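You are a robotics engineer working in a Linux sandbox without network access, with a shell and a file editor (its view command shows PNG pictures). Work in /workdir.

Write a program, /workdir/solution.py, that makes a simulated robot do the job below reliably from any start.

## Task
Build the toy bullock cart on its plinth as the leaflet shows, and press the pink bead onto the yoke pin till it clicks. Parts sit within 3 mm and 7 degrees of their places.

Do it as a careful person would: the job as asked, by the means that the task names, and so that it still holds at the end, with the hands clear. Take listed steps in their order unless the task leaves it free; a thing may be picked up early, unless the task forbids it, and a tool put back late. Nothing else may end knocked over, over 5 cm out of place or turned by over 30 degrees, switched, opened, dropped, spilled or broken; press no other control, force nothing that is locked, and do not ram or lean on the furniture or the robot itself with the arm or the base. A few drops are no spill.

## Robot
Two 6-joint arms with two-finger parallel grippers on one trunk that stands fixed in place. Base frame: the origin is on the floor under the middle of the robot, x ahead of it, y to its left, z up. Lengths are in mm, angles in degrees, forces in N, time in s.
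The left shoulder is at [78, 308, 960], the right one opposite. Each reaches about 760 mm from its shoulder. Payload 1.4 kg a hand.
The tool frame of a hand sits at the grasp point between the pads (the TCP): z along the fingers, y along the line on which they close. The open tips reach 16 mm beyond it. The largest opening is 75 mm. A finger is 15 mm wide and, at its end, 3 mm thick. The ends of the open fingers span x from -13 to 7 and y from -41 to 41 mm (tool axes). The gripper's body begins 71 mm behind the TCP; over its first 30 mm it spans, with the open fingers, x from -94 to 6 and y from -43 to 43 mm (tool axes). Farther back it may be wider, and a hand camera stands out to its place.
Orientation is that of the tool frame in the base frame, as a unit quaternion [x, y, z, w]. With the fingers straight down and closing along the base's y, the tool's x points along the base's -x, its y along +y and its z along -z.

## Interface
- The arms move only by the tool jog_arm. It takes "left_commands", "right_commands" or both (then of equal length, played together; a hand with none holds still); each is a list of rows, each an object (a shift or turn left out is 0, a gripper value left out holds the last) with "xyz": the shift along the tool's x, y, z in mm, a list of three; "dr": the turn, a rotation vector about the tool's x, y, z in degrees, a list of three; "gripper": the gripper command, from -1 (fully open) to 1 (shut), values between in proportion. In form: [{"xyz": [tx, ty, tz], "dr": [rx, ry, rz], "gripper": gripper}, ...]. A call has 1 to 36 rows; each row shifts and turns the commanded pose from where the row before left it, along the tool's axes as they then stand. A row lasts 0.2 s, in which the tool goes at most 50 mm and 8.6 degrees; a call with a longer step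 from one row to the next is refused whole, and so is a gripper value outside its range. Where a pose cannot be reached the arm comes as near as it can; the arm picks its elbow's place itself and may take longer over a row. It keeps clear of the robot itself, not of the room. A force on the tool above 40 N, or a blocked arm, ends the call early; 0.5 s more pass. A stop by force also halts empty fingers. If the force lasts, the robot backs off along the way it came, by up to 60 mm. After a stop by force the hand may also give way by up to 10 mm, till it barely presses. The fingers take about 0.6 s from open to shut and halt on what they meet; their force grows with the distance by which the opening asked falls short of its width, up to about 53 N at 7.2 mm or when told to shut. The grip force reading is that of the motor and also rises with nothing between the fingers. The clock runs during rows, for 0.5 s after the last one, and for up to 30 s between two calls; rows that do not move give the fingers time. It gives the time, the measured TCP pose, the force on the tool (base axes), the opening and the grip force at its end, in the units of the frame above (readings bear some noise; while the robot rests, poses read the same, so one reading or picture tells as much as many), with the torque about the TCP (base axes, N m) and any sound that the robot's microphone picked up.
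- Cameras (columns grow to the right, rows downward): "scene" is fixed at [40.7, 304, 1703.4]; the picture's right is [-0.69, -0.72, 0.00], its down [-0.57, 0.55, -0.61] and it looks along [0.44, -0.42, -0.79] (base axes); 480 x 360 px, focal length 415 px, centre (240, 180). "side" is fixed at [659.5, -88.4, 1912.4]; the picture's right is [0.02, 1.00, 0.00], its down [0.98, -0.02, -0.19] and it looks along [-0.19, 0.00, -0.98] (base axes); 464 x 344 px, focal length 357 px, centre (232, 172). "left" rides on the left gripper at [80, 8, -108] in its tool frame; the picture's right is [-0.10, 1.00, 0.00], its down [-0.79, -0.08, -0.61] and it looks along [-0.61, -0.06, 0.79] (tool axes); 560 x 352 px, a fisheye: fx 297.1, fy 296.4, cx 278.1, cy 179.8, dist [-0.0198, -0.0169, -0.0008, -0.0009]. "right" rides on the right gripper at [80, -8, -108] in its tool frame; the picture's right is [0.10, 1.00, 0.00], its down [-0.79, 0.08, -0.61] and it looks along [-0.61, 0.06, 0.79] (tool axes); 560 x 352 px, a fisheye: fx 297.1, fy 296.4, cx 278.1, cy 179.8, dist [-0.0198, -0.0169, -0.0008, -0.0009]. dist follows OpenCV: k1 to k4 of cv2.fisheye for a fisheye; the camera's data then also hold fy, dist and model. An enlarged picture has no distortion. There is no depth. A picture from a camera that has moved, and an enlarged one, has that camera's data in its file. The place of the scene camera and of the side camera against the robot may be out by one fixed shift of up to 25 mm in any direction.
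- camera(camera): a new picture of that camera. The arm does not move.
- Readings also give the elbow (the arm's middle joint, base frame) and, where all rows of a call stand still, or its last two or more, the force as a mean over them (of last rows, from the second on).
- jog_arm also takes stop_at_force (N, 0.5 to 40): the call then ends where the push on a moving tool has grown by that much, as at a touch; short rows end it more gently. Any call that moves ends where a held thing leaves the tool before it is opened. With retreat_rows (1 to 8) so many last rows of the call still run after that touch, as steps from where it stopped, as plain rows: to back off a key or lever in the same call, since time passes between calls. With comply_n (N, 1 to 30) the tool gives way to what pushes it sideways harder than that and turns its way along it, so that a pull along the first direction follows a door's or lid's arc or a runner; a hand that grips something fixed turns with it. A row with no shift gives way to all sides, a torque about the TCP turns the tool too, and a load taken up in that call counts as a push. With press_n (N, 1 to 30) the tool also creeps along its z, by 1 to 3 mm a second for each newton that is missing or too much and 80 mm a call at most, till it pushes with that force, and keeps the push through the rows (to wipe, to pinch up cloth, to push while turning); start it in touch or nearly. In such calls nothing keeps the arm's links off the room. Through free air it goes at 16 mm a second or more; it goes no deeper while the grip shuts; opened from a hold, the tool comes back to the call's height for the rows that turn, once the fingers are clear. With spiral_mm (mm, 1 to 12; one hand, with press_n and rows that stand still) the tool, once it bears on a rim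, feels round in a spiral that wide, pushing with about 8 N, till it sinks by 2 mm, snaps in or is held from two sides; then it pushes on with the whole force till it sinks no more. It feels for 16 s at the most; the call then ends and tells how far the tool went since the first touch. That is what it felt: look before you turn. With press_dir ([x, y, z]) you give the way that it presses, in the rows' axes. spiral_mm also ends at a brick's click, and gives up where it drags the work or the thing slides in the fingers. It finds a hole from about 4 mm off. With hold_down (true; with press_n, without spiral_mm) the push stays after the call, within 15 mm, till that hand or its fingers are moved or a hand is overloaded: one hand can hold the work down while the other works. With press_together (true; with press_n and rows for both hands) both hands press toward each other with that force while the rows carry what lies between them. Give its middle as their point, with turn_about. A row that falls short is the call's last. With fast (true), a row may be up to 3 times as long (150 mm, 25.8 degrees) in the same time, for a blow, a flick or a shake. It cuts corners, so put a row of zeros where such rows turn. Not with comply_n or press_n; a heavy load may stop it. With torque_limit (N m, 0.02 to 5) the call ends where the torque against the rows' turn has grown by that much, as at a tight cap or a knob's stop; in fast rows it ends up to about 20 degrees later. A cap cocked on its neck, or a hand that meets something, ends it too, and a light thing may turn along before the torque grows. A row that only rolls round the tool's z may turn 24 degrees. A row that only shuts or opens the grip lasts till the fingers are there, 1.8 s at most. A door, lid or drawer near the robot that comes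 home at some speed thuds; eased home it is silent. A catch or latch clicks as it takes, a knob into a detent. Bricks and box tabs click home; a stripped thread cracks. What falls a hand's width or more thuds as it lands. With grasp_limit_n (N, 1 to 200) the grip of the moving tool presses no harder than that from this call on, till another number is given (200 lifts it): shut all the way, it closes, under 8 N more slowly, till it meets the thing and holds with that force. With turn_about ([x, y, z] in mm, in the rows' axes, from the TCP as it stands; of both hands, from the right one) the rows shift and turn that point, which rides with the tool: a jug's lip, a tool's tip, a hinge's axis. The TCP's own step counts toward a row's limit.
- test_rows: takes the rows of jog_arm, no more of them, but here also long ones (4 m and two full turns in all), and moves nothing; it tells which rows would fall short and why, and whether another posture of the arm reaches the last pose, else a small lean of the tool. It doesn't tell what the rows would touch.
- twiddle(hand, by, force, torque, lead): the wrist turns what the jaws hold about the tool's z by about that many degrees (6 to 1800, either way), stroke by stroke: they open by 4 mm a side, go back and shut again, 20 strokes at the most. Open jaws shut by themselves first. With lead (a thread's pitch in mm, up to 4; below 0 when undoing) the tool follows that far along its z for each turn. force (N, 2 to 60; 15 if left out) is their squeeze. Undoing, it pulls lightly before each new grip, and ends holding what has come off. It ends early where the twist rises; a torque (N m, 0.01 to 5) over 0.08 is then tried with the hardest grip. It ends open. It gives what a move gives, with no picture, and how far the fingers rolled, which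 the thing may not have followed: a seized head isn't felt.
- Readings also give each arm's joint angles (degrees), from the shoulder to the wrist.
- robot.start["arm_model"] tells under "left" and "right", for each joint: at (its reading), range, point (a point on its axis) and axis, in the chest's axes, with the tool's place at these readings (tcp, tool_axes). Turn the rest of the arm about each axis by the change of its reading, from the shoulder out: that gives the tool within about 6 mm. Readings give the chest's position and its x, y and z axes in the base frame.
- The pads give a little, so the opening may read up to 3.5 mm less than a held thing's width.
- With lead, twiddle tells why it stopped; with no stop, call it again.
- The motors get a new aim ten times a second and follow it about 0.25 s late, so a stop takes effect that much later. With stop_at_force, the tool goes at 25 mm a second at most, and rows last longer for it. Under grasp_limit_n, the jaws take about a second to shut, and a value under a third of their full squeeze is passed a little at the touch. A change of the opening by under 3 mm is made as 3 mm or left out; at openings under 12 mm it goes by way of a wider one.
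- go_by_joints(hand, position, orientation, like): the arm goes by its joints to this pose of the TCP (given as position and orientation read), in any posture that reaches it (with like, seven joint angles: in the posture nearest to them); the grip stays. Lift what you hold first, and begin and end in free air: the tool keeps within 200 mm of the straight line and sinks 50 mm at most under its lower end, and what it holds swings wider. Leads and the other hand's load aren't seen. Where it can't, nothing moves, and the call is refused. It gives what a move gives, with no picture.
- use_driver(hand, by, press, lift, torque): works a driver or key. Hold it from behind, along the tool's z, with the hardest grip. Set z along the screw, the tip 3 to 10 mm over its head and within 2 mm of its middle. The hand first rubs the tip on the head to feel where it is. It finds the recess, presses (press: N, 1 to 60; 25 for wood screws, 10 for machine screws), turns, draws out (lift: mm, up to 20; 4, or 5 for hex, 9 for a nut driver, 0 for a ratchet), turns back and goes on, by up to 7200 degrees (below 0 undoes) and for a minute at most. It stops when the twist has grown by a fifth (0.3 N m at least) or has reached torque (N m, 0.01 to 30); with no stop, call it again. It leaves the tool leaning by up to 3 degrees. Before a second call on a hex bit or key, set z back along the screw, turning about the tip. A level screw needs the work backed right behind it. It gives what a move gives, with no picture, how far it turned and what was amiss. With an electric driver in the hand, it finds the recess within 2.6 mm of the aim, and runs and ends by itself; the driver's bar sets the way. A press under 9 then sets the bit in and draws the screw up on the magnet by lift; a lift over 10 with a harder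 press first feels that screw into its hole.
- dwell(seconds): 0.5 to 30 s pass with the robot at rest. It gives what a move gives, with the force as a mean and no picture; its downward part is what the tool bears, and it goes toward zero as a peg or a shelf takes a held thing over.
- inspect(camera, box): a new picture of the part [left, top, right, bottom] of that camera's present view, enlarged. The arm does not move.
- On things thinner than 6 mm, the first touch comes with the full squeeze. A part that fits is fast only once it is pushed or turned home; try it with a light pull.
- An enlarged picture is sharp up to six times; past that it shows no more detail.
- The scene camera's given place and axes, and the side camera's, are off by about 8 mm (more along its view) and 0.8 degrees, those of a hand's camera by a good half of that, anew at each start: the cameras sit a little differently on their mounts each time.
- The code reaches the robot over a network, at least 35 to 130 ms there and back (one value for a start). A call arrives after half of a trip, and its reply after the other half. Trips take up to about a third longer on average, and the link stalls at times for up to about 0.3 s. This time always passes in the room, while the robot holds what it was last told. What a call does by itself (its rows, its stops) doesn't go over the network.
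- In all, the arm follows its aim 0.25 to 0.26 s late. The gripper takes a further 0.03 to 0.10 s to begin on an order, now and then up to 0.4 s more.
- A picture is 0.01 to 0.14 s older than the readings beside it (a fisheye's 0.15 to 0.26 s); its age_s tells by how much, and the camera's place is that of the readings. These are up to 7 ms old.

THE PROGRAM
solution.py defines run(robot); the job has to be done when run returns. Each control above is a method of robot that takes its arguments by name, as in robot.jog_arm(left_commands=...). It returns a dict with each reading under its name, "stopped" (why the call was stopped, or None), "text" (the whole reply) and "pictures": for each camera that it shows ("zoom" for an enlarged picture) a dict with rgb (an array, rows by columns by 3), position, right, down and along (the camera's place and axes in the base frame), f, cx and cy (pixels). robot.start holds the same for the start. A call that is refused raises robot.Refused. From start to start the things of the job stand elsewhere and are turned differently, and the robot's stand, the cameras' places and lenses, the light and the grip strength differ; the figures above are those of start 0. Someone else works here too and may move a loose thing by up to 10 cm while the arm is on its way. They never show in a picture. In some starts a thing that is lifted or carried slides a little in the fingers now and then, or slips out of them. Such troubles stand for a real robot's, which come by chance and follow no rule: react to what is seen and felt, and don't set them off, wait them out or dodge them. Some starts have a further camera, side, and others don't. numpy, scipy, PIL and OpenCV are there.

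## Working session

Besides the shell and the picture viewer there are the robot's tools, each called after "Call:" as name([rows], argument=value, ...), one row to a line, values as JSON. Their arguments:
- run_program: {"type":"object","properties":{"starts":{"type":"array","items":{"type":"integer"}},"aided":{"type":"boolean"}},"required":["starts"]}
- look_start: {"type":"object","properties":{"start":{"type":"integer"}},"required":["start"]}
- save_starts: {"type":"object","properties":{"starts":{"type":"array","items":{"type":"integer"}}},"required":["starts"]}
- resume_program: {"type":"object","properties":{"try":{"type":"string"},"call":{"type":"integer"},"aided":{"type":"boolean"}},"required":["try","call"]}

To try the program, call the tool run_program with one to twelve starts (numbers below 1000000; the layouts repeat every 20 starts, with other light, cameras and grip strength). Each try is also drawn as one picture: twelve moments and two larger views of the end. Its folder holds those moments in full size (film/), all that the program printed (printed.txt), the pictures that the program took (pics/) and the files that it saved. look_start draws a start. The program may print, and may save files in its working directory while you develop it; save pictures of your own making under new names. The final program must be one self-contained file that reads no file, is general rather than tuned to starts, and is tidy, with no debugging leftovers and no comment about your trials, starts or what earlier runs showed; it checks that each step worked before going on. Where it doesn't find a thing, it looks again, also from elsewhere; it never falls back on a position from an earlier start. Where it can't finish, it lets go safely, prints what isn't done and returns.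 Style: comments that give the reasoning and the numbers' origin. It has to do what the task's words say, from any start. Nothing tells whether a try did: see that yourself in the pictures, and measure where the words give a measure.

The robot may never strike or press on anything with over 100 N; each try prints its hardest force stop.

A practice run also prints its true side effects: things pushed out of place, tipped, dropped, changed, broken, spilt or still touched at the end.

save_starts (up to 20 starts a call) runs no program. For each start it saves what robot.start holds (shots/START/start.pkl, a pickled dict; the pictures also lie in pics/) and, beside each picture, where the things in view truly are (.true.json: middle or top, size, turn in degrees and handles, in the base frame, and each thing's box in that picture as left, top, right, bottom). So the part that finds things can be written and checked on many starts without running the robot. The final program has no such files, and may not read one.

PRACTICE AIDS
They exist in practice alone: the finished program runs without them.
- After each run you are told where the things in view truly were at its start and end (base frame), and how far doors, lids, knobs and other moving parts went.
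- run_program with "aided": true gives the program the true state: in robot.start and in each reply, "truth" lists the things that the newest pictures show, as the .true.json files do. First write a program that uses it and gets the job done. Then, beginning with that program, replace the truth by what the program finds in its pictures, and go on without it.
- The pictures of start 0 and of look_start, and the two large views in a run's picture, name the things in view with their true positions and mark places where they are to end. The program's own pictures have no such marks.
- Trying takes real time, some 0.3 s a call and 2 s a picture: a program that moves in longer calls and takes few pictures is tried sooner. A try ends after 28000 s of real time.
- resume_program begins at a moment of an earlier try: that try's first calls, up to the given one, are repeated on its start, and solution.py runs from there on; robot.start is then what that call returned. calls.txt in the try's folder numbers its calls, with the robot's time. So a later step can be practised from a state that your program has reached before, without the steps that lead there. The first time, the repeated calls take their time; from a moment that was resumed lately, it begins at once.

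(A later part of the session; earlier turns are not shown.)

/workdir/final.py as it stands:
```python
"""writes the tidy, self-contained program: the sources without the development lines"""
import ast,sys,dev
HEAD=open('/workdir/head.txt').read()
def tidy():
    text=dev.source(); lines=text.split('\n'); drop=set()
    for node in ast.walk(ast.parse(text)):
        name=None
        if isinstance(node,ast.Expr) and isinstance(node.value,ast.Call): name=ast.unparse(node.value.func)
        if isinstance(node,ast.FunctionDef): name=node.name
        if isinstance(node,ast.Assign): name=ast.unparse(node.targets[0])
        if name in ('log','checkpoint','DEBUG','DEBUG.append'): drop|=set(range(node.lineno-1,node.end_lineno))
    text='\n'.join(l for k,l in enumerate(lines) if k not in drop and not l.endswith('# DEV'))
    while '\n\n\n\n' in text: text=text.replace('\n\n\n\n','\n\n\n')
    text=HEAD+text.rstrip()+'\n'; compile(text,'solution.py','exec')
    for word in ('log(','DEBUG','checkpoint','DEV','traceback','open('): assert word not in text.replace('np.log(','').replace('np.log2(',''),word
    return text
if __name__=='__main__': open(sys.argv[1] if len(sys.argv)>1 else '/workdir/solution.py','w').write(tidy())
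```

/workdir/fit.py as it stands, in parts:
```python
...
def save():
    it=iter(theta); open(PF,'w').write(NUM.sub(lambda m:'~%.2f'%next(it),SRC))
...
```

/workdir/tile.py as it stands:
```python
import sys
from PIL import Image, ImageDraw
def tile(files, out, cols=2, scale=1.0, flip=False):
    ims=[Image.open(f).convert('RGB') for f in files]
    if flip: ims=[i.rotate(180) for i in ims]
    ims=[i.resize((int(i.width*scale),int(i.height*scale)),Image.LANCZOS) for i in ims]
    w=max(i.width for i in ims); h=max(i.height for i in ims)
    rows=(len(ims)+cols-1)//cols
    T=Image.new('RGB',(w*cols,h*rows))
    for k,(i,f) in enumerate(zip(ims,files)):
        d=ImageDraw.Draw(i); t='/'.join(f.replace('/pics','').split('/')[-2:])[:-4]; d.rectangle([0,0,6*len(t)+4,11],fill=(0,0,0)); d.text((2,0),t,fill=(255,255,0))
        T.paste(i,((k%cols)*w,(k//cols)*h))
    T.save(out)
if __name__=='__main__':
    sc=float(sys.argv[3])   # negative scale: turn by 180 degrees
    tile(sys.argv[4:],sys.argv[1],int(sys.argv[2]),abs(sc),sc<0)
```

```bash
cd /workdir && head -c 29000 src/i_job.py
```

```text
# ---------------------------------------------------------------- picking and fitting

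PRESSING = 12       # how much an upright tool matters for a push fit: leaning by 20 degrees it gives 22 N, by 40 only 12 N


def near_fingers(hand, part):
    """Points that a picture of the part at the fingertips has to hold."""
    points, tips = carry(part.pose(), part.shape.extremes), carry(hand.pose(), 10 * Z)
    return np.vstack([points[np.linalg.norm(points - tips, axis=1) < 110], around(tips, 45)])


class Fitting:
    """One go at fitting a held part, while the camera of its hand and that of the other hand watch from two sides."""

    def __init__(self, fitter, hand, station, copy):
        self.fitter, self.hand, self.station, self.copy = fitter, hand, station, copy
        self.part, self.watcher, self.sights, self.pressed = hand.held, None, [], False

    def tool(self, gap):
        """The tool's pose with the part's tips that far before the mouths."""
        station = self.station
        return shift((station.depth + gap) * station.way_out()) @ station.pose() @ self.copy @ inverse(self.part.local)

    def tips(self):
        return carry(self.part.local @ inverse(self.copy), self.station.tips)

    def course(self, station, height, aside=0):
        """The points of the tool to steer by, where they are with the part that high in a station, and the way out."""
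        points = (self.station.lane or self.station).tips
        return (carry(self.part.local @ inverse(self.copy), points), carry(station.pose(), points + height * Z) + aside,
                station.way_out())

    def height(self):
        return self.station.miss(self.part)[:, 2].max()

    def gap(self):
        return self.station.miss(self.part)[:, 2].min() - self.station.depth

    def inside(self):
        """Whether the part is in so far that it would stay. It is then never pulled out again: if it is tilted,
        it locks in its hole and takes the cart along."""
        station = self.station
        return self.pressed or (-8 < self.height() < 0.58 * station.depth and station.aside(self.part) < 4 + station.play)

    def doubt(self):
        """The covariance of the tips against their base, along the station's axes."""
        axes, tips = self.station.pose()[:3, :3], carry(self.hand.pose(), self.tips())
        return np.mean([axes.T @ self.part.doubt(self.station.base, tip) @ axes for tip in tips], 0)

    def doubt_across(self):
        return np.sqrt(np.linalg.eigvalsh(self.doubt()[:2, :2])[-1])

    def scene(self):
        """What the pictures have to hold: the part, and enough of the base to tell where the mouths are."""
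        middle, base = self.station.mouths().mean(0), self.station.base
        points = carry(base.pose(), base.shape.points[::5])
        return np.vstack([points[np.linalg.norm(points - middle, axis=1) < 100], around(middle, 45), near_fingers(self.hand, self.part)])

    def watch(self, *cameras):
        """Looks through these cameras, or through both."""
        seen, base = {}, self.station.base
        for camera in cameras or [self.hand.camera] + [self.watcher] * (self.watcher is not None):
            before = self.station.miss(self.part)  # DEV
            for thing, support in self.fitter.look(camera, self.scene(), self.part, base).support.items():
                seen[thing] = max(support, seen.get(thing, 0))
            log('   miss', self.station.miss(self.part).round(2).tolist(), 'was', before.round(1).tolist(), (rotvec(self.station.misfit(self.part)) / DEG).round(1), 'sd', np.sqrt(np.diag(self.doubt())).round(2))
        for thing in base, self.part:
            if not cameras and seen.get(thing, 1) < World.FAIR - 0.05:
                thing.checked = thing is self.hand.held
                raise Trouble(f'the {thing.name} is not where it should be')

    def post_watcher(self):
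        """Brings the other camera to where it will tell most about the tips, once they are just before the mouths."""
        fitter, world, hand, station = self.fitter, self.fitter.world, self.hand, self.station
        things, real, home = [self.part, station.base, *hand.fingers], world.remember(), self.tool(-station.depth)

        def judge(camera):
            world.foresee(camera.preview(points), things)
            return 14 * self.doubt_across() + 4 * np.sqrt(self.doubt()[2, 2])

        postures = [joints for joints in hand.joints_for(np.array([self.tool(6), home, home @ shift(-BACK_OFF * Z)]))
                    if np.all(np.isfinite(joints))] + [hand.joints]
        hand.stand(postures[0], hand.width)
        hand.wander(10)
        points = self.scene()
        world.foresee(hand.camera.preview(points), things)
        ranked = fitter.rank_views([fitter.other(hand)], station.mouths().mean(0) + 5 * station.way_out(), (240, 310, 390, 480), 32,
                                   judge, self.sights, postures)
        world.restore(real)
        camera = fitter.take_view(ranked, self.sights)
        log('   views', len(ranked), [(round(r[0], 1), r[3].round(2).tolist()) for r in ranked[:3]], 'took', camera and self.sights[-1].round(2))
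        if camera is not None:
            self.watcher = camera
            self.watch(camera)

    def approach(self):
        """After a long way the hand may be 20 mm off, so it first stops where the part and the fingertips have that room."""
        fitter, hand, gaps = self.fitter, self.hand, np.array([25, 37, 50, 65])
        postures = hand.joints_for(np.array([self.tool(gap) for gap in gaps]))
        centres, radii = fitter.balls(hand, np.nan_to_num(postures), hand.width)
        rooms = Room(fitter.world, self.part).gaps(centres[:, radii < 6], radii[radii < 6], 20)
        rooms += np.minimum(body_gaps(centres, radii) - 20, 0)
        log('   rooms', rooms.round(1), hand.strain(postures).round(1))
        fitter.travel(hand, postures[np.argmin(np.minimum(hand.strain(postures), 99) + gaps / 8 - rooms)])
        self.part.loosen(1, 0.3)
        self.watch(self.hand.camera)
        self.post_watcher()

    def line_up(self, aside):
        """Brings the tips before the mouths, till a look finds no more than a small correction to be made."""
        hand, station = self.hand, self.station
        for count in range(7):
            if Room(self.fitter.world, self.part).crowding(self.tool(-station.depth)[None], [hand.width], station.lift(), 7)[0] == np.inf:
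                raise Trouble(f'there is no room for the hand as the {self.part.name} sits in it')
            if self.gap() > 17 or station.tilt(self.part) > (2.2 + 0.7 * count) * DEG:
                # With all joints at work it may stray by 4 mm.
                hand.slide(*[self.tool(self.gap() - 5)] * int(self.gap() > 30), self.tool(13), pace=0.3)
                hand.trim(*self.course(station, station.depth, aside), 7, 1.5)
            else:
                moved = hand.trim(*self.course(station, station.depth, aside), 5, 0.6 if station.lane is None else 1.2)
                if moved < 2.5 + 1.5 * count:
                    return
                if moved == np.inf:
                    self.back_out()
            self.watch()
            if self.doubt_across() > 0.65 and len(self.sights) < 2:
                self.post_watcher()
        raise Trouble(f'the {self.part.name} can not be lined up')

    def back_out(self):
        hand, way, gap = self.hand, self.station.way_out(), self.gap()
        if gap < -3:
            hand.withdraw((9 - gap) * way, 0.2)
        else:
            hand.back_off(self.tips(), way, max(7 - gap, 4))
        self.fitter.shaken(hand)

    def wiggle(self, force, sideways):
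        """Pushes the part in lightly, with a growing push all round and a twist to and fro."""
        axes, angles = self.station.pose()[:3, :3], np.arange(18) * 60 * DEG
        sizes = np.linspace(0.45, 1, len(angles)) * sideways
        sizes[[0, -1]] = 0
        pushes = np.c_[sizes * np.cos(angles), sizes * np.sin(angles), np.full(len(angles), -force)]
        twists = np.outer(100 * sizes * np.sin(0.75 * angles) * (not self.part.kind.round), Z)
        self.hand.bear(self.tips().mean(0), np.c_[pushes @ axes.T, twists @ axes.T])
        log('   wiggled', self.station.miss(self.part).round(2).tolist())

    def feel_in(self):
        """Whether the part has begun to go in. Held up on the rim, it feels about; if it then shows right in the mouth,
        it does so once more, and harder."""
        station, part = self.station, self.part
        for force in (1.5, 2.6):
            if self.height() > station.depth - 0.55 * min(station.depth, 11):
                self.wiggle(force, 2.6 if part.name == 'bullock' else 1.7)
            self.fitter.shaken(self.hand, pushed=True)
            if self.gap() < -1.5:
                self.watch()
                if station.engages(part) or self.inside():
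                    return True
            if self.gap() > -1.5 or station.aside(part) > 1.5:
                break
        return False

    def enter(self):
        """Gets the tips into the mouths. After two misses the pictures are taken to be a little off, and it aims aside."""
        hand, station = self.hand, self.station
        for misses, offset in enumerate([(0, 0), (0, 0), (0, 1), (0, -1), (1, 0), (-1, 0)]):
            aside = 1.2 * station.pose()[:3, :2] @ np.linalg.eigh(self.doubt()[:2, :2])[1] @ offset
            self.line_up(aside)
            hand.stab(*self.course(station, station.depth, aside), min(station.depth + 2, 11))
            log('   stabbed', station.miss(self.part).round(2).tolist(), 'lag', ((hand.aim - hand.joints) / DEG).round(1))
            if self.feel_in():
                return
            self.back_out()
            self.watch()
            if misses % 2 == 0:
                self.post_watcher()
        raise Trouble(f'the {self.part.name} does not go in')

    def seat(self):
        """Takes a part that has begun to go in home, or so near that its weight does the rest."""
        hand, station = self.hand, self.station
        falls = station.way_out()[2]
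        for count, force in enumerate((0, 0, 2, 3.5)[int(falls > 0.5) + int(self.height() < 3.5):]):
            if station.miss(self.part)[:, 2].mean() < 1.5 + falls * (0.8 + 0.5 * count) + 2 * self.part.must_click:
                break
            if force:       # the arm gives by about 4 mm a newton
                self.wiggle(force + min(self.height(), 8) / 4, 0.7 + force / 2)
            else:
                hand.slide(*[self.tool(self.gap() + 3)] * count, self.tool(-station.depth - 2), pace=GENTLY, free=False)
                log('   slid', station.miss(self.part).round(2).tolist(), 'lag', ((hand.aim - hand.joints) / DEG).round(1))
            self.fitter.shaken(hand, pushed=True)
            self.watch()

    def follow_lane(self):
        """Takes a wheel home along its lane, by 17 mm at a time and setting it straight before each push.
        At the end it aims beyond its place, and farther with each try."""
        hand, part, lane = self.hand, self.part, self.station.lane

        def tool(height):
            return lane.base.pose() @ lane.local_for(part, height) @ inverse(part.local)

        for count in range(7):
            height = self.height()
            if height < 1.1 + 0.15 * count:
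                break
            log('   lane', lane.miss(part).round(1).tolist(), 'tilt %.1f' % (lane.tilt(part) / DEG))
            if lane.tilt(part) > 1.5 * DEG:
                hand.slide(tool(height), pace=0.3, free=False)
            hand.trim(*self.course(lane, min(self.height(), lane.depth + 2))[:2], tolerance=1.4)
            log('   lane', lane.miss(part).round(1).tolist(), 'tilt %.1f' % (lane.tilt(part) / DEG))
            hand.slide(tool(max(height - 17, -1.5 - count / 2)), pace=GENTLY, free=False)
            log('   slid', self.station.miss(self.part).round(2).tolist(), 'lane', lane.miss(self.part).round(1).tolist(), 'lag', ((hand.aim - hand.joints) / DEG).round(1))
            self.fitter.shaken(hand, pushed=True)
            self.watch()

    def press_home(self):
        """Presses ever harder, within the 6 to 30 N that push fits need, till there is a click. The robot ends the call
        where the wrist gives by 20 degrees; a push that leans a little toward the tool's own direction puts that off."""
        hand, self.pressed = self.hand, True
        way = unit(0.35 * hand.pose()[:3, 2] - self.station.way_out())
        try:
            for force in (11, 14, 17, 20, 24, 29, 34):
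                if self.part.must_click:
                    hand.bear(self.tips()[0], [np.r_[force * way, 0, 0, 0]])
                    log('   pressed', force, self.station.miss(self.part).round(2).tolist(), self.part.must_click)
            hand.relax()
        except Trouble:
            if hand.held is None:
                raise
        self.fitter.shaken(hand)
        if self.part.must_click:
            raise Trouble(f'the {self.part.name} does not click')

    def let_go(self):
        station, part, height = self.station, self.part, max(self.height(), 0)
        self.fitter.release(self.hand, station.base)
        self.fitter.shaken(self.hand)
        fall = height * station.way_out()[2] / 2
        station.assume(part, height - fall, 1 + fall)
        self.watch()
        part.checked = station.engages(part) if part.must_click else station.holds(part)
        if not part.checked:
            raise Trouble(f'the {part.name} does not sit right')

    def run(self, begun=False):
        """Fits the part, or only takes it home if it has begun to go in. From the side the wrist is too soft
        to press; a part that has to click is then left on its pin, to be taken anew from above."""
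        log('fit', self.part.name, 'at', self.station.pose()[:3, 3].round(), 'z', self.tool(0)[:3, 2].round(2), 'q', (self.hand.joints_for(self.tool(0)) / DEG).round())
        if not begun:
            self.approach()
        try:
            if not begun:
                self.enter()
            elif not self.part.must_click:
                self.post_watcher()
            if self.part.must_click and (begun or angle_between(self.hand.pose()[:3, 2], -Z) < 25 * DEG):
                self.press_home()
            elif self.station.lane is not None:
                self.follow_lane()
            else:
                self.seat()
            if not self.inside():
                raise Trouble(f'the {self.part.name} does not go home')
        except Trouble:
            if self.hand.held is not None and self.inside():
                self.let_go()
            elif self.hand.held is not None:
                self.hand.withdraw(max(20 - self.gap(), 10) * self.station.way_out(), 0.2)
                self.fitter.shaken(self.hand)
            raise
        self.let_go()


class Fitter(Robot):
    """Takes parts from where they lie to where they are wanted."""

    def __init__(self, robot):
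        super().__init__(robot)
        self.fitted = {}        # station: part

    def shaken(self, hand, pushed=False):
        """After a touch, the hand may have bent, the part slid in it and the plinth shifted. While it is pushed on,
        the bed rocks on its posts by up to 7 degrees."""
        hand.wander(30)
        if hand.held is not None:
            hand.held.loosen(1.5, 0.5)
        self.world.plinth.jolt(0.6)
        for station, part in self.fitted.items():
            station.assume(part, np.clip(station.misfit(part)[2, 3], 0, 3) if part.name == 'wheel' else 0, 0.5)
        if self.world.bed in self.fitted.values():
            self.world.bed.loosen(np.array([3.5 if pushed else 1, 0, 0]), 0, about=np.zeros(3))

    def choose_grasp(self, part, goals):
        """The route, hand, width and grasp. Where room is tight or they have missed the part, the fingers open less,
        or take it to a better place first. If nothing else will do, they may graze more."""
        loose, options = part.parent is None, []
        rest = Station(None, part.pose(), 0 if loose else 12, upright=PRESSING if part.must_click and not loose else 1)
        ways = ((14, False, 0), (8, False, 1.5), (9, True, 3.5))[:2 + (len(part.kind.makeshifts) > 0)]
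        for graze, (spare, makeshift, drawback) in itertools.product((1.5, 3.5), ways):
            drawback += 2 * part.misses[spare] + 10 * (graze - 1.5)
            if all(cost > 2 + drawback for cost, _ in options):
                route = Route(self.world, self.hands, part, None if makeshift else goals, spare, makeshift, graze)
                choice = route.pick(rest)
                options += [(choice[0] + drawback, (route, *choice[1:]))] if choice else []
        if not options:
            part.checked = False
            raise Trouble(f'there is no way to take the {part.name} to its place')
        log('   tightness', [round(option[0], 1) for option in options])
        return min(options, key=lambda option: option[0])[1]

    def reach_for(self, part, goals):
        """Chooses a grasp that leads to one of the goals, and brings the open hand before it."""
        for _ in range(4):
            self.locate(part)
            route, hand, width, grasp = self.choose_grasp(part, goals)
            tool = part.pose() @ grasp
            log('pick', part.name, hand.name, 'cost %.1f' % route.cost, 'direct' if route.next in route.goals else 'via', 'w %.1f' % width, 'at', tool[:3, 3].round(), 'z', tool[:3, 2].round(2), 'grasp', grasp[:3, 3].round(), 'q', (hand.joints_for(tool) / DEG).round())
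            # The fingers open wider than planned where that leaves them more room.
            openings = np.minimum(route.opening(width) + np.arange(0, 13, 4), OPEN)
            costs = Room(self.world).crowding(np.tile(tool, (4, 1, 1)), openings, np.zeros(3), 5) - 0.02 * openings
            log('   opening', openings[costs.argmin()] - route.opening(width), costs.round(2))
            self.travel(hand, hand.joints_for(tool @ shift(-BACK_OFF * Z)), openings[costs.argmin()])
            part.jolt(0.5)
            if self.spot(hand.camera, part, np.vstack([near_fingers(hand, part), around(tool[:3, 3], 50)])):
                copies = part.kind.copies[part.kind.alike] @ grasp
                changes = inverse(tool) @ part.pose() @ copies
                best = np.argmax(np.trace(changes, axis1=1, axis2=2))
                if np.linalg.norm(changes[best, :3, 3]) < 16 and np.linalg.norm(rotvec(changes[best])) < 12 * DEG:
                    return hand, route, width, copies[best]
            elif part.parent is not None:
                part.parent.checked = False
        raise Trouble(f'the {part.name} does not stay where it is seen')

    def grasp(self, part, goals):
        """Grasps a part in a way that leads to one of its goals. Returns the hand and the route."""
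        hand, route, width, grasp = self.reach_for(part, goals)
        part.grips.append((hand, grasp))
        part.misses[route.spare] += 1

        def tool(gap=0):
            return part.pose() @ grasp @ shift(-gap * Z)

        def miss():
            return (inverse(hand.pose()) @ tool())[:3, 3]

        part.checked = False
        aside = int(np.linalg.norm(miss()[:2]) > 3)
        hand.slide(*[tool(0.8 * BACK_OFF)] * aside, tool(11), tool(2), pace=[0.5] * (1 + aside) + [GENTLY])
        for count in range(4):
            part.jolt(0.3)
            seen = self.look(hand.camera, near_fingers(hand, part), part).support.get(part, 0)
            if seen < World.FAIR - 0.05 or np.linalg.norm(miss()) > 17:        # to follow it then would only drag it on
                raise Trouble(f'the {part.name} is not between the fingers')
            moved = hand.trim(np.zeros((1, 3)), tool()[None, :3, 3])
            if np.linalg.norm(miss()) < 3.5 + 0.3 * count:
                if moved < 6 or moved == np.inf or count >= 2:
                    break
            elif count < 3:     # a fingertip stands on something: it is lifted, lined up and set down anew
                tips, way = np.array([12 * Z]), -hand.pose()[:3, 2]
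                hand.back_off(tips, way, 6)
                hand.trim(tips, carry(tool(3), tips), way, 6, 1)
                hand.stab(tips, carry(tool(3), tips), way, 3)
        else:
            raise Trouble(f'the fingers do not get round the {part.name}')
        aside = miss()[1]
        log('  grasp error', miss().round(1), (rotvec(inverse(hand.pose()) @ tool()) / DEG).round(1))
        hand.grip(0)
        log('  width', hand.width)
        if not (max(width - 4.5, 0.5) if route.pivot is None else 3) < hand.width < width + 2.5:         # the pads give by up to 3.5 mm
            raise Trouble(f'the fingers closed to {hand.width:.0f} mm on the {part.name}, not to {width:.0f} mm')
        part.hand_over(hand)
        part.misses.clear()
        part.local, part.checked, hand.held = shift(-aside * Y) @ part.local, True, part
        part.loosen(3, np.array([0.8, 1, 0.8]))
        return hand, route

    def astray(self, part):
        """Whether this is a linchpin that stands on the left tray, but not in one of the holes made for it."""
        local = inverse(self.world.left_tray.pose()) @ part.pose()
        return (part.name == 'linchpin' and local[2, 2] > 0.7 and np.all(abs(local[:2, 3]) < TRAY_HALF)
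                and np.linalg.norm(LEFT_HOLES - local[:2, 3], axis=1).min() > 9)

    def lift(self, hand):
        """Lifts what is held. A light part comes up by 28 of the 35 mm asked, and the arm reads 2 to 4 N. A linchpin
        that is astray may stick in the tray; it then slips from the fingers or takes the tray along, which shows as 7 N."""
        part, start = hand.held, hand.pose()
        part.stuck = self.astray(part)
        hand.slide(shift(35 * Z) @ start, pace=0.3, free=False)
        part.stuck = part.stuck and hand.load > 4.5 and (hand.pose() - start)[2, 3] < 28.5
        if part.stuck:
            hand.slide(start, pace=0.3, free=False)
            self.release(hand, None)
            part.checked = False
            raise Trouble(f'the {part.name} sticks in the tray')

    def levers(self, pin):
        """Both poses of the tool, and the width, with one finger behind a pin's head and the other on the table before
        the tray. The first one's tip is then 7 mm over the tray, and the head in the middle of its pad."""
        tray = self.world.left_tray.pose()
        local = inverse(tray) @ pin.pose()
        foot = np.array([-TRAY_HALF[0], local[1, 3], -TRAY_HEIGHT])
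        across = unit((local[0, 3] + 11 - foot[0], 0, TRAY_HEIGHT + 7))
        down, width = np.cross(Y, across), np.max((carry(local, pin.shape.points) - foot) @ across)
        axes = np.array([np.c_[side * Y, side * across, down] for side in (1, -1)])
        return tray @ frame(axes, foot + width / 2 * across) @ shift(1.5, 0, -16), width

    def prise(self, pin):
        """Frees a pin that sticks. A squeeze against the tray's near edge tips the head over its shoulder, which levers
        the peg out. It gives way like that only along the tray, not across it."""
        tray = self.world.left_tray

        def look(camera, jolt):
            pin.loosen(4 * jolt, jolt)
            tray.jolt(jolt)
            self.look(camera, around(pin.middle(), 80), pin, tray)

        def tool(gap):
            return self.levers(pin)[0][side] @ shift(-gap * Z)

        for _ in range(3):
            self.locate(pin)
            look(self.view([pin], around(pin.middle(), 80), (220, 300), 65, []) or self.cameras[0], 3)
            tools, width = self.levers(pin)
            opening = min(width + 14, OPEN)
            costs = Room(self.world, pin).costs(self.hands, tools @ shift(-9 * Z), np.full(2, opening), Station(None, pin.pose()), graze=4)
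            log('   prise', costs.round(1).tolist(), width, self.astray(pin))
            if not self.astray(pin) or opening < width + 8 or costs.min() == np.inf:
                break
            number, side = np.unravel_index(costs.argmin(), costs.shape)
            hand, pin.checked = self.hands[number], False
            self.travel(hand, hand.joints_for(tool(BACK_OFF)), opening)
            for gap, pace in (22, 0.3), (9, GENTLY):
                look(hand.camera, 0.5)
                hand.slide(tool(gap), pace=pace, free=False)
            look(hand.camera, 0.5)
            hand.trim(np.zeros((1, 3)), tool(7)[None, :3, 3], tolerance=1.2)
            hand.grip(width + 6)
            hand.slide(tool(-1), pace=GENTLY, free=False)
            for squeeze in 3, 8, 13, 18, 18:        # in steps, lest the pin be flung
                hand.grip(max(width - squeeze, 13))
            hand.grip(opening)
            hand.withdraw(-BACK_OFF * hand.pose()[:3, 2])
        pin.stuck = False

    def see_roll(self, hand, pivot):
        """A bar or a base that is pinched aslant may stay so, or roll till its faces lie on the pads."""
        world, part = self.world, hand.held
        period, sliding = (np.pi, 2.5) if part.name == 'bullock' else (np.pi / 2, 0.7)
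        tilt = (np.arctan2(part.local[1, 2], part.local[1, 1]) + (period - np.pi) / 2) % period - period / 2
        picture, before, tries = hand.camera.zoom(near_fingers(hand, part)), world.remember(), []
        for roll in np.linspace(0, tilt, int(abs(tilt) / (8 * DEG)) + 2):
            part.local = shift(pivot) @ turn(part.local[:3, 0], roll) @ shift(-pivot) @ part.local
            part.loosen(3, sliding)
            tries.append((self.read(picture, part).support.get(part, 0), world.remember()))
            log('   roll', round(roll / DEG), 'of', round(tilt / DEG), round(tries[-1][0], 2), 'left', round(np.arctan2(part.local[1, 2], part.local[1, 1]) / DEG, 1))
            world.restore(before)
        world.restore(max(tries, key=lambda one: one[0])[1])

    def put_down(self, hand, station, copy):
        part = hand.held

        def tool(gap):
            return shift(gap * Z) @ station.pose() @ copy @ inverse(part.local)

        log('put', part.name, 'at', station.pose()[:3, 3].round(), 'up', station.pose()[:3, 2].round(2), 'z', tool(0)[:3, 2].round(2))
        self.travel(hand, hand.joints_for(tool(25)))
        self.look(hand.camera, around(part.middle(), min(part.shape.reach + 80, 150)), part)
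        hand.slide(tool(7), tool(-2), pace=(0.3, GENTLY), free=False)
        self.release(hand, None)
        part.put(None, self.world.settle(part.shape, station.pose() @ copy), 0.1, 0.1)
        part.jolt(1.5)
        self.spot(hand.camera, part, around(part.middle(), min(part.shape.reach + 40, 150)))

    def release(self, hand, base):
        """Opens the fingers as far as there is room for, and draws them back."""
        part, hand.held = hand.held, None
        part.hand_over(base)
        openings = np.clip(hand.width + np.array([20, 14, 9, 6]), 13, OPEN)
        gaps = Room(self.world, part).arm_gaps(hand, np.tile(hand.joints, (4, 1)), openings)
        hand.grip(openings[np.argmax(np.minimum(gaps, (2.5, 2.5, 2.5, 0)))])      # the least only where more would touch
        hand.withdraw(-BACK_OFF * hand.pose()[:3, 2])

    def bring(self, part, goals):
        """Takes a part to one of the goals, if need be by way of other places, and returns that goal.
        With no goals, any place that is out of the way will do."""
        for _ in range(6):
            if part.parent in self.hands:
                hand, route = part.parent, Route(self.world, self.hands, part, goals, 14)
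            else:
                if part.stuck:
                    self.prise(part)
                begun = [goal for goal in goals or [] if goal.depth and part in self.world.scenery and goal.engages(part)]
                hand, route = self.grasp(part, begun or goals)
                if begun and (part.must_click or begun[0].engages(part)):
                    Fitting(self, hand, begun[0], begun[0].copy_for(part)).run(begun=True)
                    return begun[0]
                self.lift(hand)
                if route.pivot is not None and not part.kind.round:
                    self.see_roll(hand, route.pivot)
                    if goals is not None and route.goals is not goals:      # only now can the rest of the way be planned
                        continue
            station, copy = route.put(hand)
            if station.depth:
                Fitting(self, hand, station, copy).run()
            else:
                self.put_down(hand, station, copy)
            if goals is None or (station in goals and not part.must_click):
                return station
        raise Trouble(f'the {part.name} got no nearer to its place')


# ---------------------------------------------------------------- the job

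def leaflet_steps(world):
    """The parts in the leaflet's order, each with its places."""
    plinth, bed, sides = world.plinth, world.bed, (1, -1)

    def pair(x):
        return [(x, 0, 0), (-x, 0, 0)]

    def on_deck(xs, ys):
        return [Station(bed, shift(x, y, DECK), 9) for x in xs for y in ys]

    def on_axle
```

```bash
cd /workdir && tail -c +29001 src/i_job.py
```

```text
(side):
        """A wheel hangs so low that its rim would catch the plinth's side. So from there on it is held high,
        which rocks the bed by half of what its pegs allow. Askew by over 3 degrees it locks, so it is steered
        by two points of its axis."""
        local = along(side * Y, (0, side * (BOLSTER + HUB + 0.5), AXLE_Z))
        lane = Station(plinth, on_posts @ turn(X, side * 3 * DEG) @ local, 28, [-HUB * Z, 28 * Z])
        return Station(bed, local, 40, [-HUB * Z], 0.8, lane)

    stakes, on_posts = np.multiply(STAKE_Y, sides), shift(BED_X, 0, POST_TOP)
    return [('bullock', [Station(plinth, shift(POCKET_X, side * POCKET_Y, POCKET_FLOOR), SLAB - POCKET_FLOOR, pair(34), 0.7)
                         for side in sides]),
            ('bed', [Station(plinth, on_posts, 8.7, pair(PEG_X))]),
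            ('wheel', [on_axle(side) for side in sides]),
            ('linchpin', [Station(bed, shift(0, side * PIN_Y, AXLE_Z + 4.87), 11) for side in sides]),
            ('driver', on_deck([RIDER_X], [0])),
            ('churn', on_deck([-RIDER_X], [0])),
            ('yellow stake', on_deck([0], stakes)),
            ('red stake', on_deck([STAKE_X, -STAKE_X], stakes)),
            ('rail', [Station(bed, shift(0, y, DECK + STAKE_TOP), 12.2, pair(STAKE_X)) for y in stakes]),
            ('yoke', [Station(bed, shift(YOKE_X, 0, POLE_TOP) @ turn(Z, 90 * DEG), 16.6, pair(20), drop=2.5)]),
            ('bead', [Station(bed, shift(YOKE_X, 0, 15), 10, [(0, 0, 0)])])]


class Job(Fitter):
    PATIENCE = 7        # tries at one step
    # While the second of each pair is in its place on that side of the cart, the first can't have left its own.
    HELD_BY = {'bed': 'wheel', 'wheel': 'linchpin', 'yellow stake': 'rail', 'red stake': 'rail', 'yoke': 'bead'}

    def __init__(self, robot):
        super().__init__(robot)
        self.steps, self.plinth_ready, self.failures = leaflet_steps(self.world), False, collections.Counter()
        for name, stations in self.steps:
            for part in self.world.named(name):
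                part.seats = [(station.base, station.local) for station in stations]

    def loose_parts(self):
        return [part for part in self.world.parts if part not in self.world.racked]

    def survey(self):
        world = self.world
        self.search([world.left_tray, world.right_tray, world.plinth] + self.loose_parts())
        for thing in [world.left_tray, world.right_tray] + self.loose_parts() + [world.plinth]:
            self.locate(thing)

    def plinth_places(self):
        """The plinth's own pose, and others near the table's edge in which it is clear of the trays. Each has a cost:
        for the move, for tight room, and for loose parts that would have to be cleared away."""
        world, yaws = self.world, turn(Z, np.arange(-180, 180, 5) * DEG)
        x, y, k = (grid.ravel() for grid in np.meshgrid((0, 12, 25, 45), np.arange(-180, 240, 5), np.arange(len(yaws))))
        edge = world.table.shape.points[:, 0].min() + abs(yaws[k, 0, :2]) @ PLINTH_HALF
        poses = world.table.pose() @ shift(np.c_[edge + x, y, 0 * x]) @ yaws[k]
        rims = np.vstack([carry(thing.pose(), thing.shape.points[::3]) for thing in (world.left_tray, world.right_tray)])
        gaps = outside_cart(carry(inverse(poses), rims[abs(rims[:, 2] - TABLE_TOP - 8) < 4])).min(1)
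        costs = 3 + 12 * np.exp(-gaps / 6)
        order = np.argsort(costs + x / 15)
        order = order[gaps[order] > 4]
        order = order[np.unique((k // 3 + 100 * (y // 30))[order], return_index=True)[1]]      # the best of each neighbourhood
        poses, costs = np.vstack([world.plinth.pose()[None], poses[order]]), np.r_[0, costs[order]]
        for part in self.loose_parts():
            costs += 3 * (outside_cart(carry(inverse(poses) @ part.pose(), part.shape.extremes)).min(1) < 14)
        return poses, costs

    def choose_plinth_place(self):
        """The plinth is loose, and mostly stands where the arms reach it only at full stretch. This imagines the whole
        job done at each of its places, and returns the one where that is easiest; None if that is where it stands."""
        world, hands = self.world, self.hands
        places, costs = self.plinth_places()
        world.plinth_stops, real = places[1::len(places) // 40 + 1], world.remember()
        work = [(world.plinth, Station(None, world.plinth.pose()))] + [
            pair for name, stations in self.steps for pair in zip(world.named(name), stations)]
        picks = [Route(world, hands, part, [], 14).table(Station(None, part.pose(), 12), True).min(-1) for part, _ in work]
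        bead, pin = work[-1]
        work, picks = work + [(bead, Station(pin.base, pin.local, upright=PRESSING))], picks + [np.zeros(picks[-1].shape)]
        world.scenery = [world.plinth]
        for (part, station), pick in zip(work, picks):
            route = Route(world, hands, part, [], 5)
            tools, copies = (station.pose() @ route.grasps.tools).reshape(-1, 4, 4), route.grasps.tools.shape[1]
            tools, grasps = tools[tools[:, 2, 2] < 0.1], np.flatnonzero(tools[:, 2, 2] < 0.1) // copies
            crowding = route.room.crowding(tools, route.opening(route.grasps.widths[grasps], station), station.lift())
            moves, best = places @ inverse(world.plinth.pose()), np.full(len(places), 25.0)
            for hand, own in zip(hands, pick):
                # A loose part can be put down and taken anew in any other way.
                anew = np.inf if part in world.racked else Route.REGRASP + (3 if np.isfinite(own).any() else 12)
                totals = crowding + route.grasps.costs[grasps] / 2 + np.minimum(own[grasps], anew)
                order = np.argsort(totals)[:np.sum(totals < 25)]
                order = order[np.unique(np.round(3 * tools[order, :3, 1:3]), axis=0, return_index=True)[1]]     # one for each direction
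                best = np.minimum(best, (totals[order] + awkwardness(hand, moves[:, None] @ tools[order], (
                    moves[:, :3, :3] @ station.lift())[:, None], station.upright)).min(1, initial=np.inf))
            best[0] *= part is not world.plinth
            costs += best + best ** 2 / 20      # one hard step is worse than several that are a little awkward
            if part is not world.plinth:
                part.parent, part.local = station.base, station.local
                world.scenery.append(part)
        world.restore(real)
        log('plinth to', places[costs.argmin()][:3, 3].round(), (rotvec(places[costs.argmin()]) / DEG).round(), 'cost %.0f stay %.0f of %d' % (costs.min(), costs[0], len(costs)))
        return places[costs.argmin()] if costs.argmin() else None

    def place_plinth(self):
        world = self.world
        self.survey()
        place = self.choose_plinth_place()
        world.plinth_place = world.plinth.pose() if place is None else place
        for part in self.loose_parts():
            if outside_cart(carry(inverse(world.plinth_place) @ part.pose(), part.shape.extremes)).min() < 14:
                self.bring(part, None)
        if place is not None:
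            self.bring(world.plinth, [Station(None, place)])
        self.plinth_ready = True

    def add_part(self, name, stations):
        free = [station for station in stations if station not in self.fitted]
        parts = [part for part in self.world.named(name) if part not in self.fitted.values()]
        # What is in hand or half fitted comes first; of racked parts the nearest, which frees the way to the others.
        # After repeated failures another one has its turn.
        parts.sort(key=lambda part: (part.parent not in self.hands + [free[0].base], len(part.grips) // 3, part.middle()[0]))
        part = parts[0]
        self.locate(free[0].base)
        self.locate(part)
        there = [station for station in free if part.parent not in self.hands and station.holds(part)]
        station = there[0] if there else self.bring(part, free)
        part.hand_over(station.base)
        self.fitted[station] = part
        print(f'A {name} is in its place.')

    def audit(self):
        """Looks the cart over from near by. A part that two views fail to show in its place, and none does, counts as
        loose again. Returns whether there is no such part."""
        world, unsure, misses, sights = self.world, dict(self.fitted), collections.Counter(), []
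        self.locate(world.plinth)
        while unsure and len(sights) < 5:
            parts = list(unsure.values())
            points = np.vstack([around(part.middle(), min(part.shape.reach, 60) + 20) for part in parts])
            camera = self.view(parts, points, (250, 320), 42, sights)
            if camera is None:
                break
            self.shaken(camera.hand)
            for station, part in unsure.items():
                station.assume(part, 0.5, 1.5)
            support = self.look(camera, points, world.plinth, *parts).support
            if support.get(world.plinth, 1) < World.FAIR:
                world.plinth.checked = False
                self.locate(world.plinth)
                continue
            for station, part in list(unsure.items()):
                if support.get(part, 0) > part.good - 0.1 and station.holds(part):
                    del unsure[station]
                elif part in support:
                    log('   unsure', part.name, round(support[part], 2), station.miss(part).round(1).tolist(), round(station.tilt(part) / DEG))
                    misses[part] += 1
        self.unseen.clear()
        firm = {(part.name, side) for station, part in self.fitted.items() if station not in unsure
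                for side in (0, np.sign(station.local[1, 3]))}
        amiss = {station: part for station, part in unsure.items()
                 if misses[part] > 1 and (self.HELD_BY.get(part.name), np.sign(station.local[1, 3])) not in firm}
        for station, part in amiss.items():
            log('TROUBLE', 'audit', part.name)
            part.checked = False
            part.jolt(4)
            del self.fitted[station]
        return not amiss

    def free_hands(self, let_go):
        """Gets both hands into free air; a held part is put down if so wanted."""
        for hand in self.hands:
            if hand.held is not None:
                hand.withdraw(15 * Z)
                hand.held.jolt(1)
            elif Room(self.world).arm_gaps(hand, hand.joints[None], [hand.width])[0] < 8:
                hand.grip(np.clip(hand.width + 9, 13, OPEN))
                hand.withdraw(-BACK_OFF * hand.pose()[:3, 2])
        for hand in self.hands:
            if hand.held is not None and let_go:
                self.bring(hand.held, None)

    def next_step(self):
        if not self.plinth_ready:
            return 'plinth', self.place_plinth
        for name, stations in self.steps:
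            if not all(station in self.fitted for station in stations):
                return name, lambda: self.add_part(name, stations)
        return 'check', self.audit

    def build(self):
        """Does the first step that isn't done, till the finished cart has passed its check. After a failure the cart
        is checked, too, and every second time the part is taken anew."""
        failed = False
        while True:
            name, step = self.next_step()
            try:
                if failed:
                    failed = False
                    self.world.doubt_all()
                    self.free_hands(self.failures[name] % 2 == 0)
                    if self.fitted and not self.audit():
                        continue
                checkpoint(self)
                passed = step()
                if passed:
                    return
                if name == 'check':
                    raise Trouble('not all parts are seen in their places')
                self.failures[name] = max(0, self.failures[name] - 2)
                for station, part in self.fitted.items():
                    if not station.holds(part) or self.unseen[part] > 2:
                        raise Trouble(f'the {part.name} seems to have left its place')
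            except Exception as trouble:        # also errors of calculation, as from a picture with next to nothing in it
                log('TROUBLE', trouble if isinstance(trouble, Trouble) else __import__('traceback').format_exc())
                self.failures[name], failed = self.failures[name] + 1, True
                if self.failures[name] >= self.PATIENCE:
                    raise Trouble(trouble)
                print(f'Trying the {name} again, because {trouble}.')

    def undone(self):
        return [name for name, stations in self.steps for station in stations if station not in self.fitted]

    def stand_clear(self):
        """Puts down what is held and takes both hands away. Where that fails, a hand lets go just above what lies under it."""
        for last_resort in (False, False, True):
            try:
                for hand in self.hands:
                    if last_resort and hand.held is not None:
                        points = carry(hand.held.pose(), hand.held.shape.extremes)
                        hand.withdraw((3 - (points[:, 2] - self.world.ground(points)).min()) * Z, GENTLY)
                        self.release(hand, None)
                self.free_hands(True)
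                for hand in self.hands:
                    self.park(hand)
                return
            except Exception as trouble:
                print(f'The hands are not clear yet, because {trouble}.')


def run(robot):
    job = Job(robot)
    try:
        job.build()
        print('The cart is built, and the bead has clicked.')
    except Trouble as trouble:
        print(f'Gave up, because {trouble}. Not done: {", ".join(job.undone()) or "the last check"}.')
    job.stand_clear()


def log(*words):
    print(*words)


def checkpoint(job):
    pass
```

```bash
cd /workdir && python final.py && cp solution.py tidy_045.py && md5sum solution.py && tail -n 12 solution.py
```

```text
ed231cbd83c99489400a9f68fd36ecfc  solution.py
            except Exception as trouble:
                print(f'The hands are not clear yet, because {trouble}.')


def run(robot):
    job = Job(robot)
    try:
        job.build()
        print('The cart is built, and the bead has clicked.')
    except Trouble as trouble:
        print(f'Gave up, because {trouble}. Not done: {", ".join(job.undone()) or "the last check"}.')
    job.stand_clear()
```

Call:
run_program(starts=[76,73])

```text
start 76: the program ran to its end; ended at 1305 s after 704 calls; force stops 0; side effects: none; picture: runs/045_start76/film.png
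truly, at the start (base frame, mm): cart plinth middle [480.0, 20.0, 777.0], turned -90.0 degrees; brass linchpin middle [340.0, 393.0, 760.0], turned 87.0 degrees; cart side rail middle [464.0, -228.0, 768.0], turned -93.0 degrees; cart wheel middle [393.0, 266.0, 785.0], turned -93.0 degrees; cart wheel middle [399.0, 391.0, 785.0], turned -93.0 degrees; brass linchpin middle [325.0, 159.0, 755.0], turned 113.0 degrees; cart side rail middle [509.0, -231.0, 768.0], turned -93.0 degrees; red cart stake middle [359.0, -231.0, 777.0], turned 87.0 degrees; wooden bullock middle [603.0, -503.0, 779.0], turned -82.0 degrees; yellow cart stake middle [361.0, -181.0, 777.0], turned 87.0 degrees; red cart stake middle [356.0, -281.0, 777.0], turned 87.0 degrees; red cart stake middle [411.0, -184.0, 777.0], turned 87.0 degrees; cart bed middle [511.0, 322.0, 782.0], turned -93.0 degrees; yellow cart stake middle [406.0, -283.0, 777.0], turned 87.0 degrees; red cart stake middle [409.0, -233.0, 777.0], turned 87.0 degrees; toy milk churn middle [253.0, -366.0, 753.0], turned 61.0 degrees
truly, at the end (base frame, mm): cart plinth middle [365.0, 7.0, 777.0], turned -36.0 degrees; brass linchpin middle [271.0, 3.0, 808.0], turned 69.0 degrees; cart side rail middle [294.0, 33.0, 860.0], turned -36.0 degrees; cart wheel middle [331.0, 84.0, 798.0], turned -36.0 degrees; cart wheel middle [283.0, 17.0, 798.0], turned 144.0 degrees; brass linchpin middle [341.0, 99.0, 808.0], turned 170.0 degrees; cart side rail middle [320.0, 68.0, 860.0], turned 144.0 degrees; red cart stake middle [258.0, 58.0, 837.0], turned -86.0 degrees; wooden bullock middle [406.0, -70.0, 792.0], turned -36.0 degrees; yellow cart stake middle [320.0, 68.0, 837.0], turned -111.0 degrees; red cart stake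 middle [329.0, 7.0, 837.0], turned 99.0 degrees; red cart stake middle [356.0, 43.0, 837.0], turned -80.0 degrees; cart bed middle [353.0, 17.0, 812.0], turned -36.0 degrees; yellow cart stake middle [294.0, 32.0, 837.0], turned -8.0 degrees; red cart stake middle [285.0, 94.0, 837.0], turned -96.0 degrees; toy milk churn middle [289.0, 63.0, 835.0], turned 73.0 degrees
A bullock is in its place.
A bullock is in its place.
A bed is in its place.
A wheel is in its place.
A wheel is in its place.
A linchpin is in its place.
A linchpin is in its place.
A driver is in its place.
A churn is in its place.
A yellow stake is in its place.
A yellow stake is in its place.
A red stake is in its place.
A red stake is in its place.
A red stake is in its place.
A red stake is in its place.
A rail is in its place.
A rail is in its place.
A yoke is in its place.
A bead is in its place.
The cart is built, and the bead has clicked.

start 73: the program ran to its end; ended at 1394 s after 772 calls; force stops 0; side effects: none; picture: runs/045_start73/film.png
truly, at the start (base frame, mm): cart plinth middle [510.0, 15.0, 777.0], turned 105.0 degrees; brass linchpin middle [484.0, 464.0, 755.0], turned -116.0 degrees; cart side rail middle [523.0, -224.0, 768.0], turned -91.0 degrees; cart wheel middle [495.0, 256.0, 785.0], turned -90.0 degrees; cart wheel middle [495.0, 381.0, 785.0], turned -90.0 degrees; brass linchpin middle [423.0, 473.0, 755.0], turned -148.0 degrees; cart side rail middle [568.0, -224.0, 768.0], turned -91.0 degrees; red cart stake middle [418.0, -231.0, 777.0], turned 89.0 degrees; wooden bullock middle [625.0, -421.0, 798.0], turned -6.0 degrees; yellow cart stake middle [419.0, -181.0, 777.0], turned 89.0 degrees; red cart stake middle [418.0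, -281.0, 777.0], turned 89.0 degrees; red cart stake middle [469.0, -181.0, 777.0], turned 89.0 degrees; cart bed middle [610.0, 318.0, 782.0], turned -90.0 degrees; yellow cart stake middle [468.0, -281.0, 777.0], turned 89.0 degrees; red cart stake middle [468.0, -231.0, 777.0], turned 89.0 degrees; toy milk churn middle [419.0, -440.0, 768.0], turned 107.0 degrees
truly, at the end (base frame, mm): cart plinth middle [408.0, -7.0, 777.0], turned -90.0 degrees; brass linchpin middle [468.0, 64.0, 808.0], turned 163.0 degrees; cart side rail middle [385.0, 64.0, 860.0], turned -90.0 degrees; cart wheel middle [449.0, 65.0, 798.0], turned -90.0 degrees; cart wheel middle [367.0, 64.0, 798.0], turned -90.0 degrees; brass linchpin middle [349.0, 64.0, 808.0], turned -24.0 degrees; cart side rail middle [430.0, 65.0, 860.0], turned -90.0 degrees; red cart stake middle [386.0, 20.0, 837.0], turned -16.0 degrees; wooden bullock middle [446.0, -86.0, 792.0], turned -90.0 degrees; yellow cart stake middle [386.0, 64.0, 837.0], turned -65.0 degrees; red cart stake middle [386.0, 108.0, 837.0], turned -151.0 degrees; red cart stake middle [430.0, 109.0, 837.0], turned -168.0 degrees; cart bed middle [409.0, 8.0, 812.0], turned -90.0 degrees; yellow cart stake middle [431.0, 65.0, 837.0], turned -135.0 degrees; red cart stake middle [431.0, 21.0, 837.0], turned 115.0 degrees; toy milk churn middle [408.0, 86.0, 835.0], turned 47.0 degrees
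A bullock is in its place.
A bullock is in its place.
A bed is in its place.
A wheel is in its place.
A wheel is in its place.
A linchpin is in its place.
A linchpin is in its place.
A driver is in its place.
A churn is in its place.
A yellow stake is in its place.
A yellow stake is in its place.
A red stake is in its place.
A red stake is in its place.
A red stake is in its place.
A red stake is in its place.
A rail is in its place.
A rail is in its place.
A yoke is in its place.
A bead is in its place.
The cart is built, and the bead has clicked.
```

```bash
cd /workdir && python - <<'E'
from PIL import Image
ims=[Image.open(f'runs/045_start{s}/film.png') for s in (76,73)]
print(ims[0].size)
W=ims[0].size[0]
out=Image.new('RGB',(W,800))
for k,im in enumerate(ims): out.paste(im.crop((0,600,W,1000)),(0,400*k))
out.save('v/t.png')
E
ls runs/045_start76 runs/045_start76/film; ls runs/045_start76/pics | tail -n 8
```

```text
(1280, 1000)
runs/045_start76:
calls.txt
film
film.png
pics
printed.txt
solution.py

runs/045_start76/film:
00_0s.png
01_56s.png
02_103s.png
03_152s.png
04_228s.png
05_325s.png
06_407s.png
07_561s.png
08_778s.png
09_1011s.png
10_1121s.png
11_1305s.png
741_zoom.json
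741_zoom.png
743_zoom.json
743_zoom.png
751_zoom.json
751_zoom.png
753_zoom.json
753_zoom.png
```

View /workdir/v/t.png

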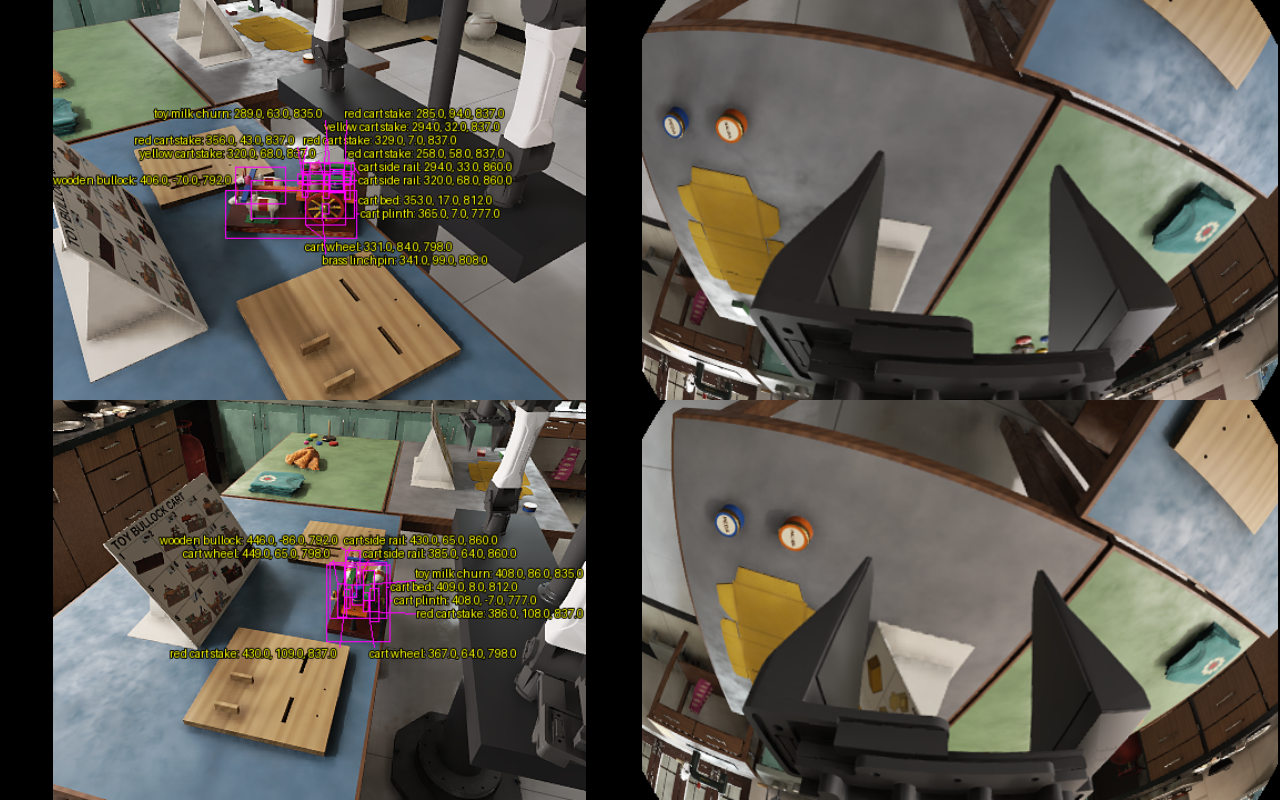

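```bash
cd /workdir && for s in 76 73; do tail -n 14 runs/045_start$s/calls.txt | cut -c1-150; grep -i -c "snap\|click" runs/045_start$s/calls.txt; grep -i "snap\|click\|thud" runs/045_start$s/calls.txt | cut -c1-200; done; python tile.py v/t.png 3 0.8 $(ls runs/045_start76/pics/*.png | tail -n 3) $(ls runs/045_start73/pics/*.png | tail -n 3)
```

```text
691 1279.7 s jog_arm
692 1281.1 s jog_arm
693 1282.7 s jog_arm
694 1283.7 s jog_arm
695 1284.7 s jog_arm
696 1286.1 s jog_arm
697 1288.1 s jog_arm
698 1288.2 s inspect
699 1294.3 s jog_arm
700 1294.4 s inspect
701 1296.7 s jog_arm
702 1298.1 s jog_arm
703 1299.2 s jog_arm
704 1305.2 s jog_arm
0
759 1361.5 s jog_arm
760 1362.9 s jog_arm
761 1363.9 s jog_arm
762 1364.8 s jog_arm
763 1365.8 s jog_arm
764 1367.2 s jog_arm
765 1369.1 s jog_arm
766 1369.2 s inspect
767 1373.8 s jog_arm
768 1373.9 s inspect
769 1381.7 s jog_arm
770 1381.7 s inspect
771 1388.5 s jog_arm
772 1393.5 s jog_arm
0
```

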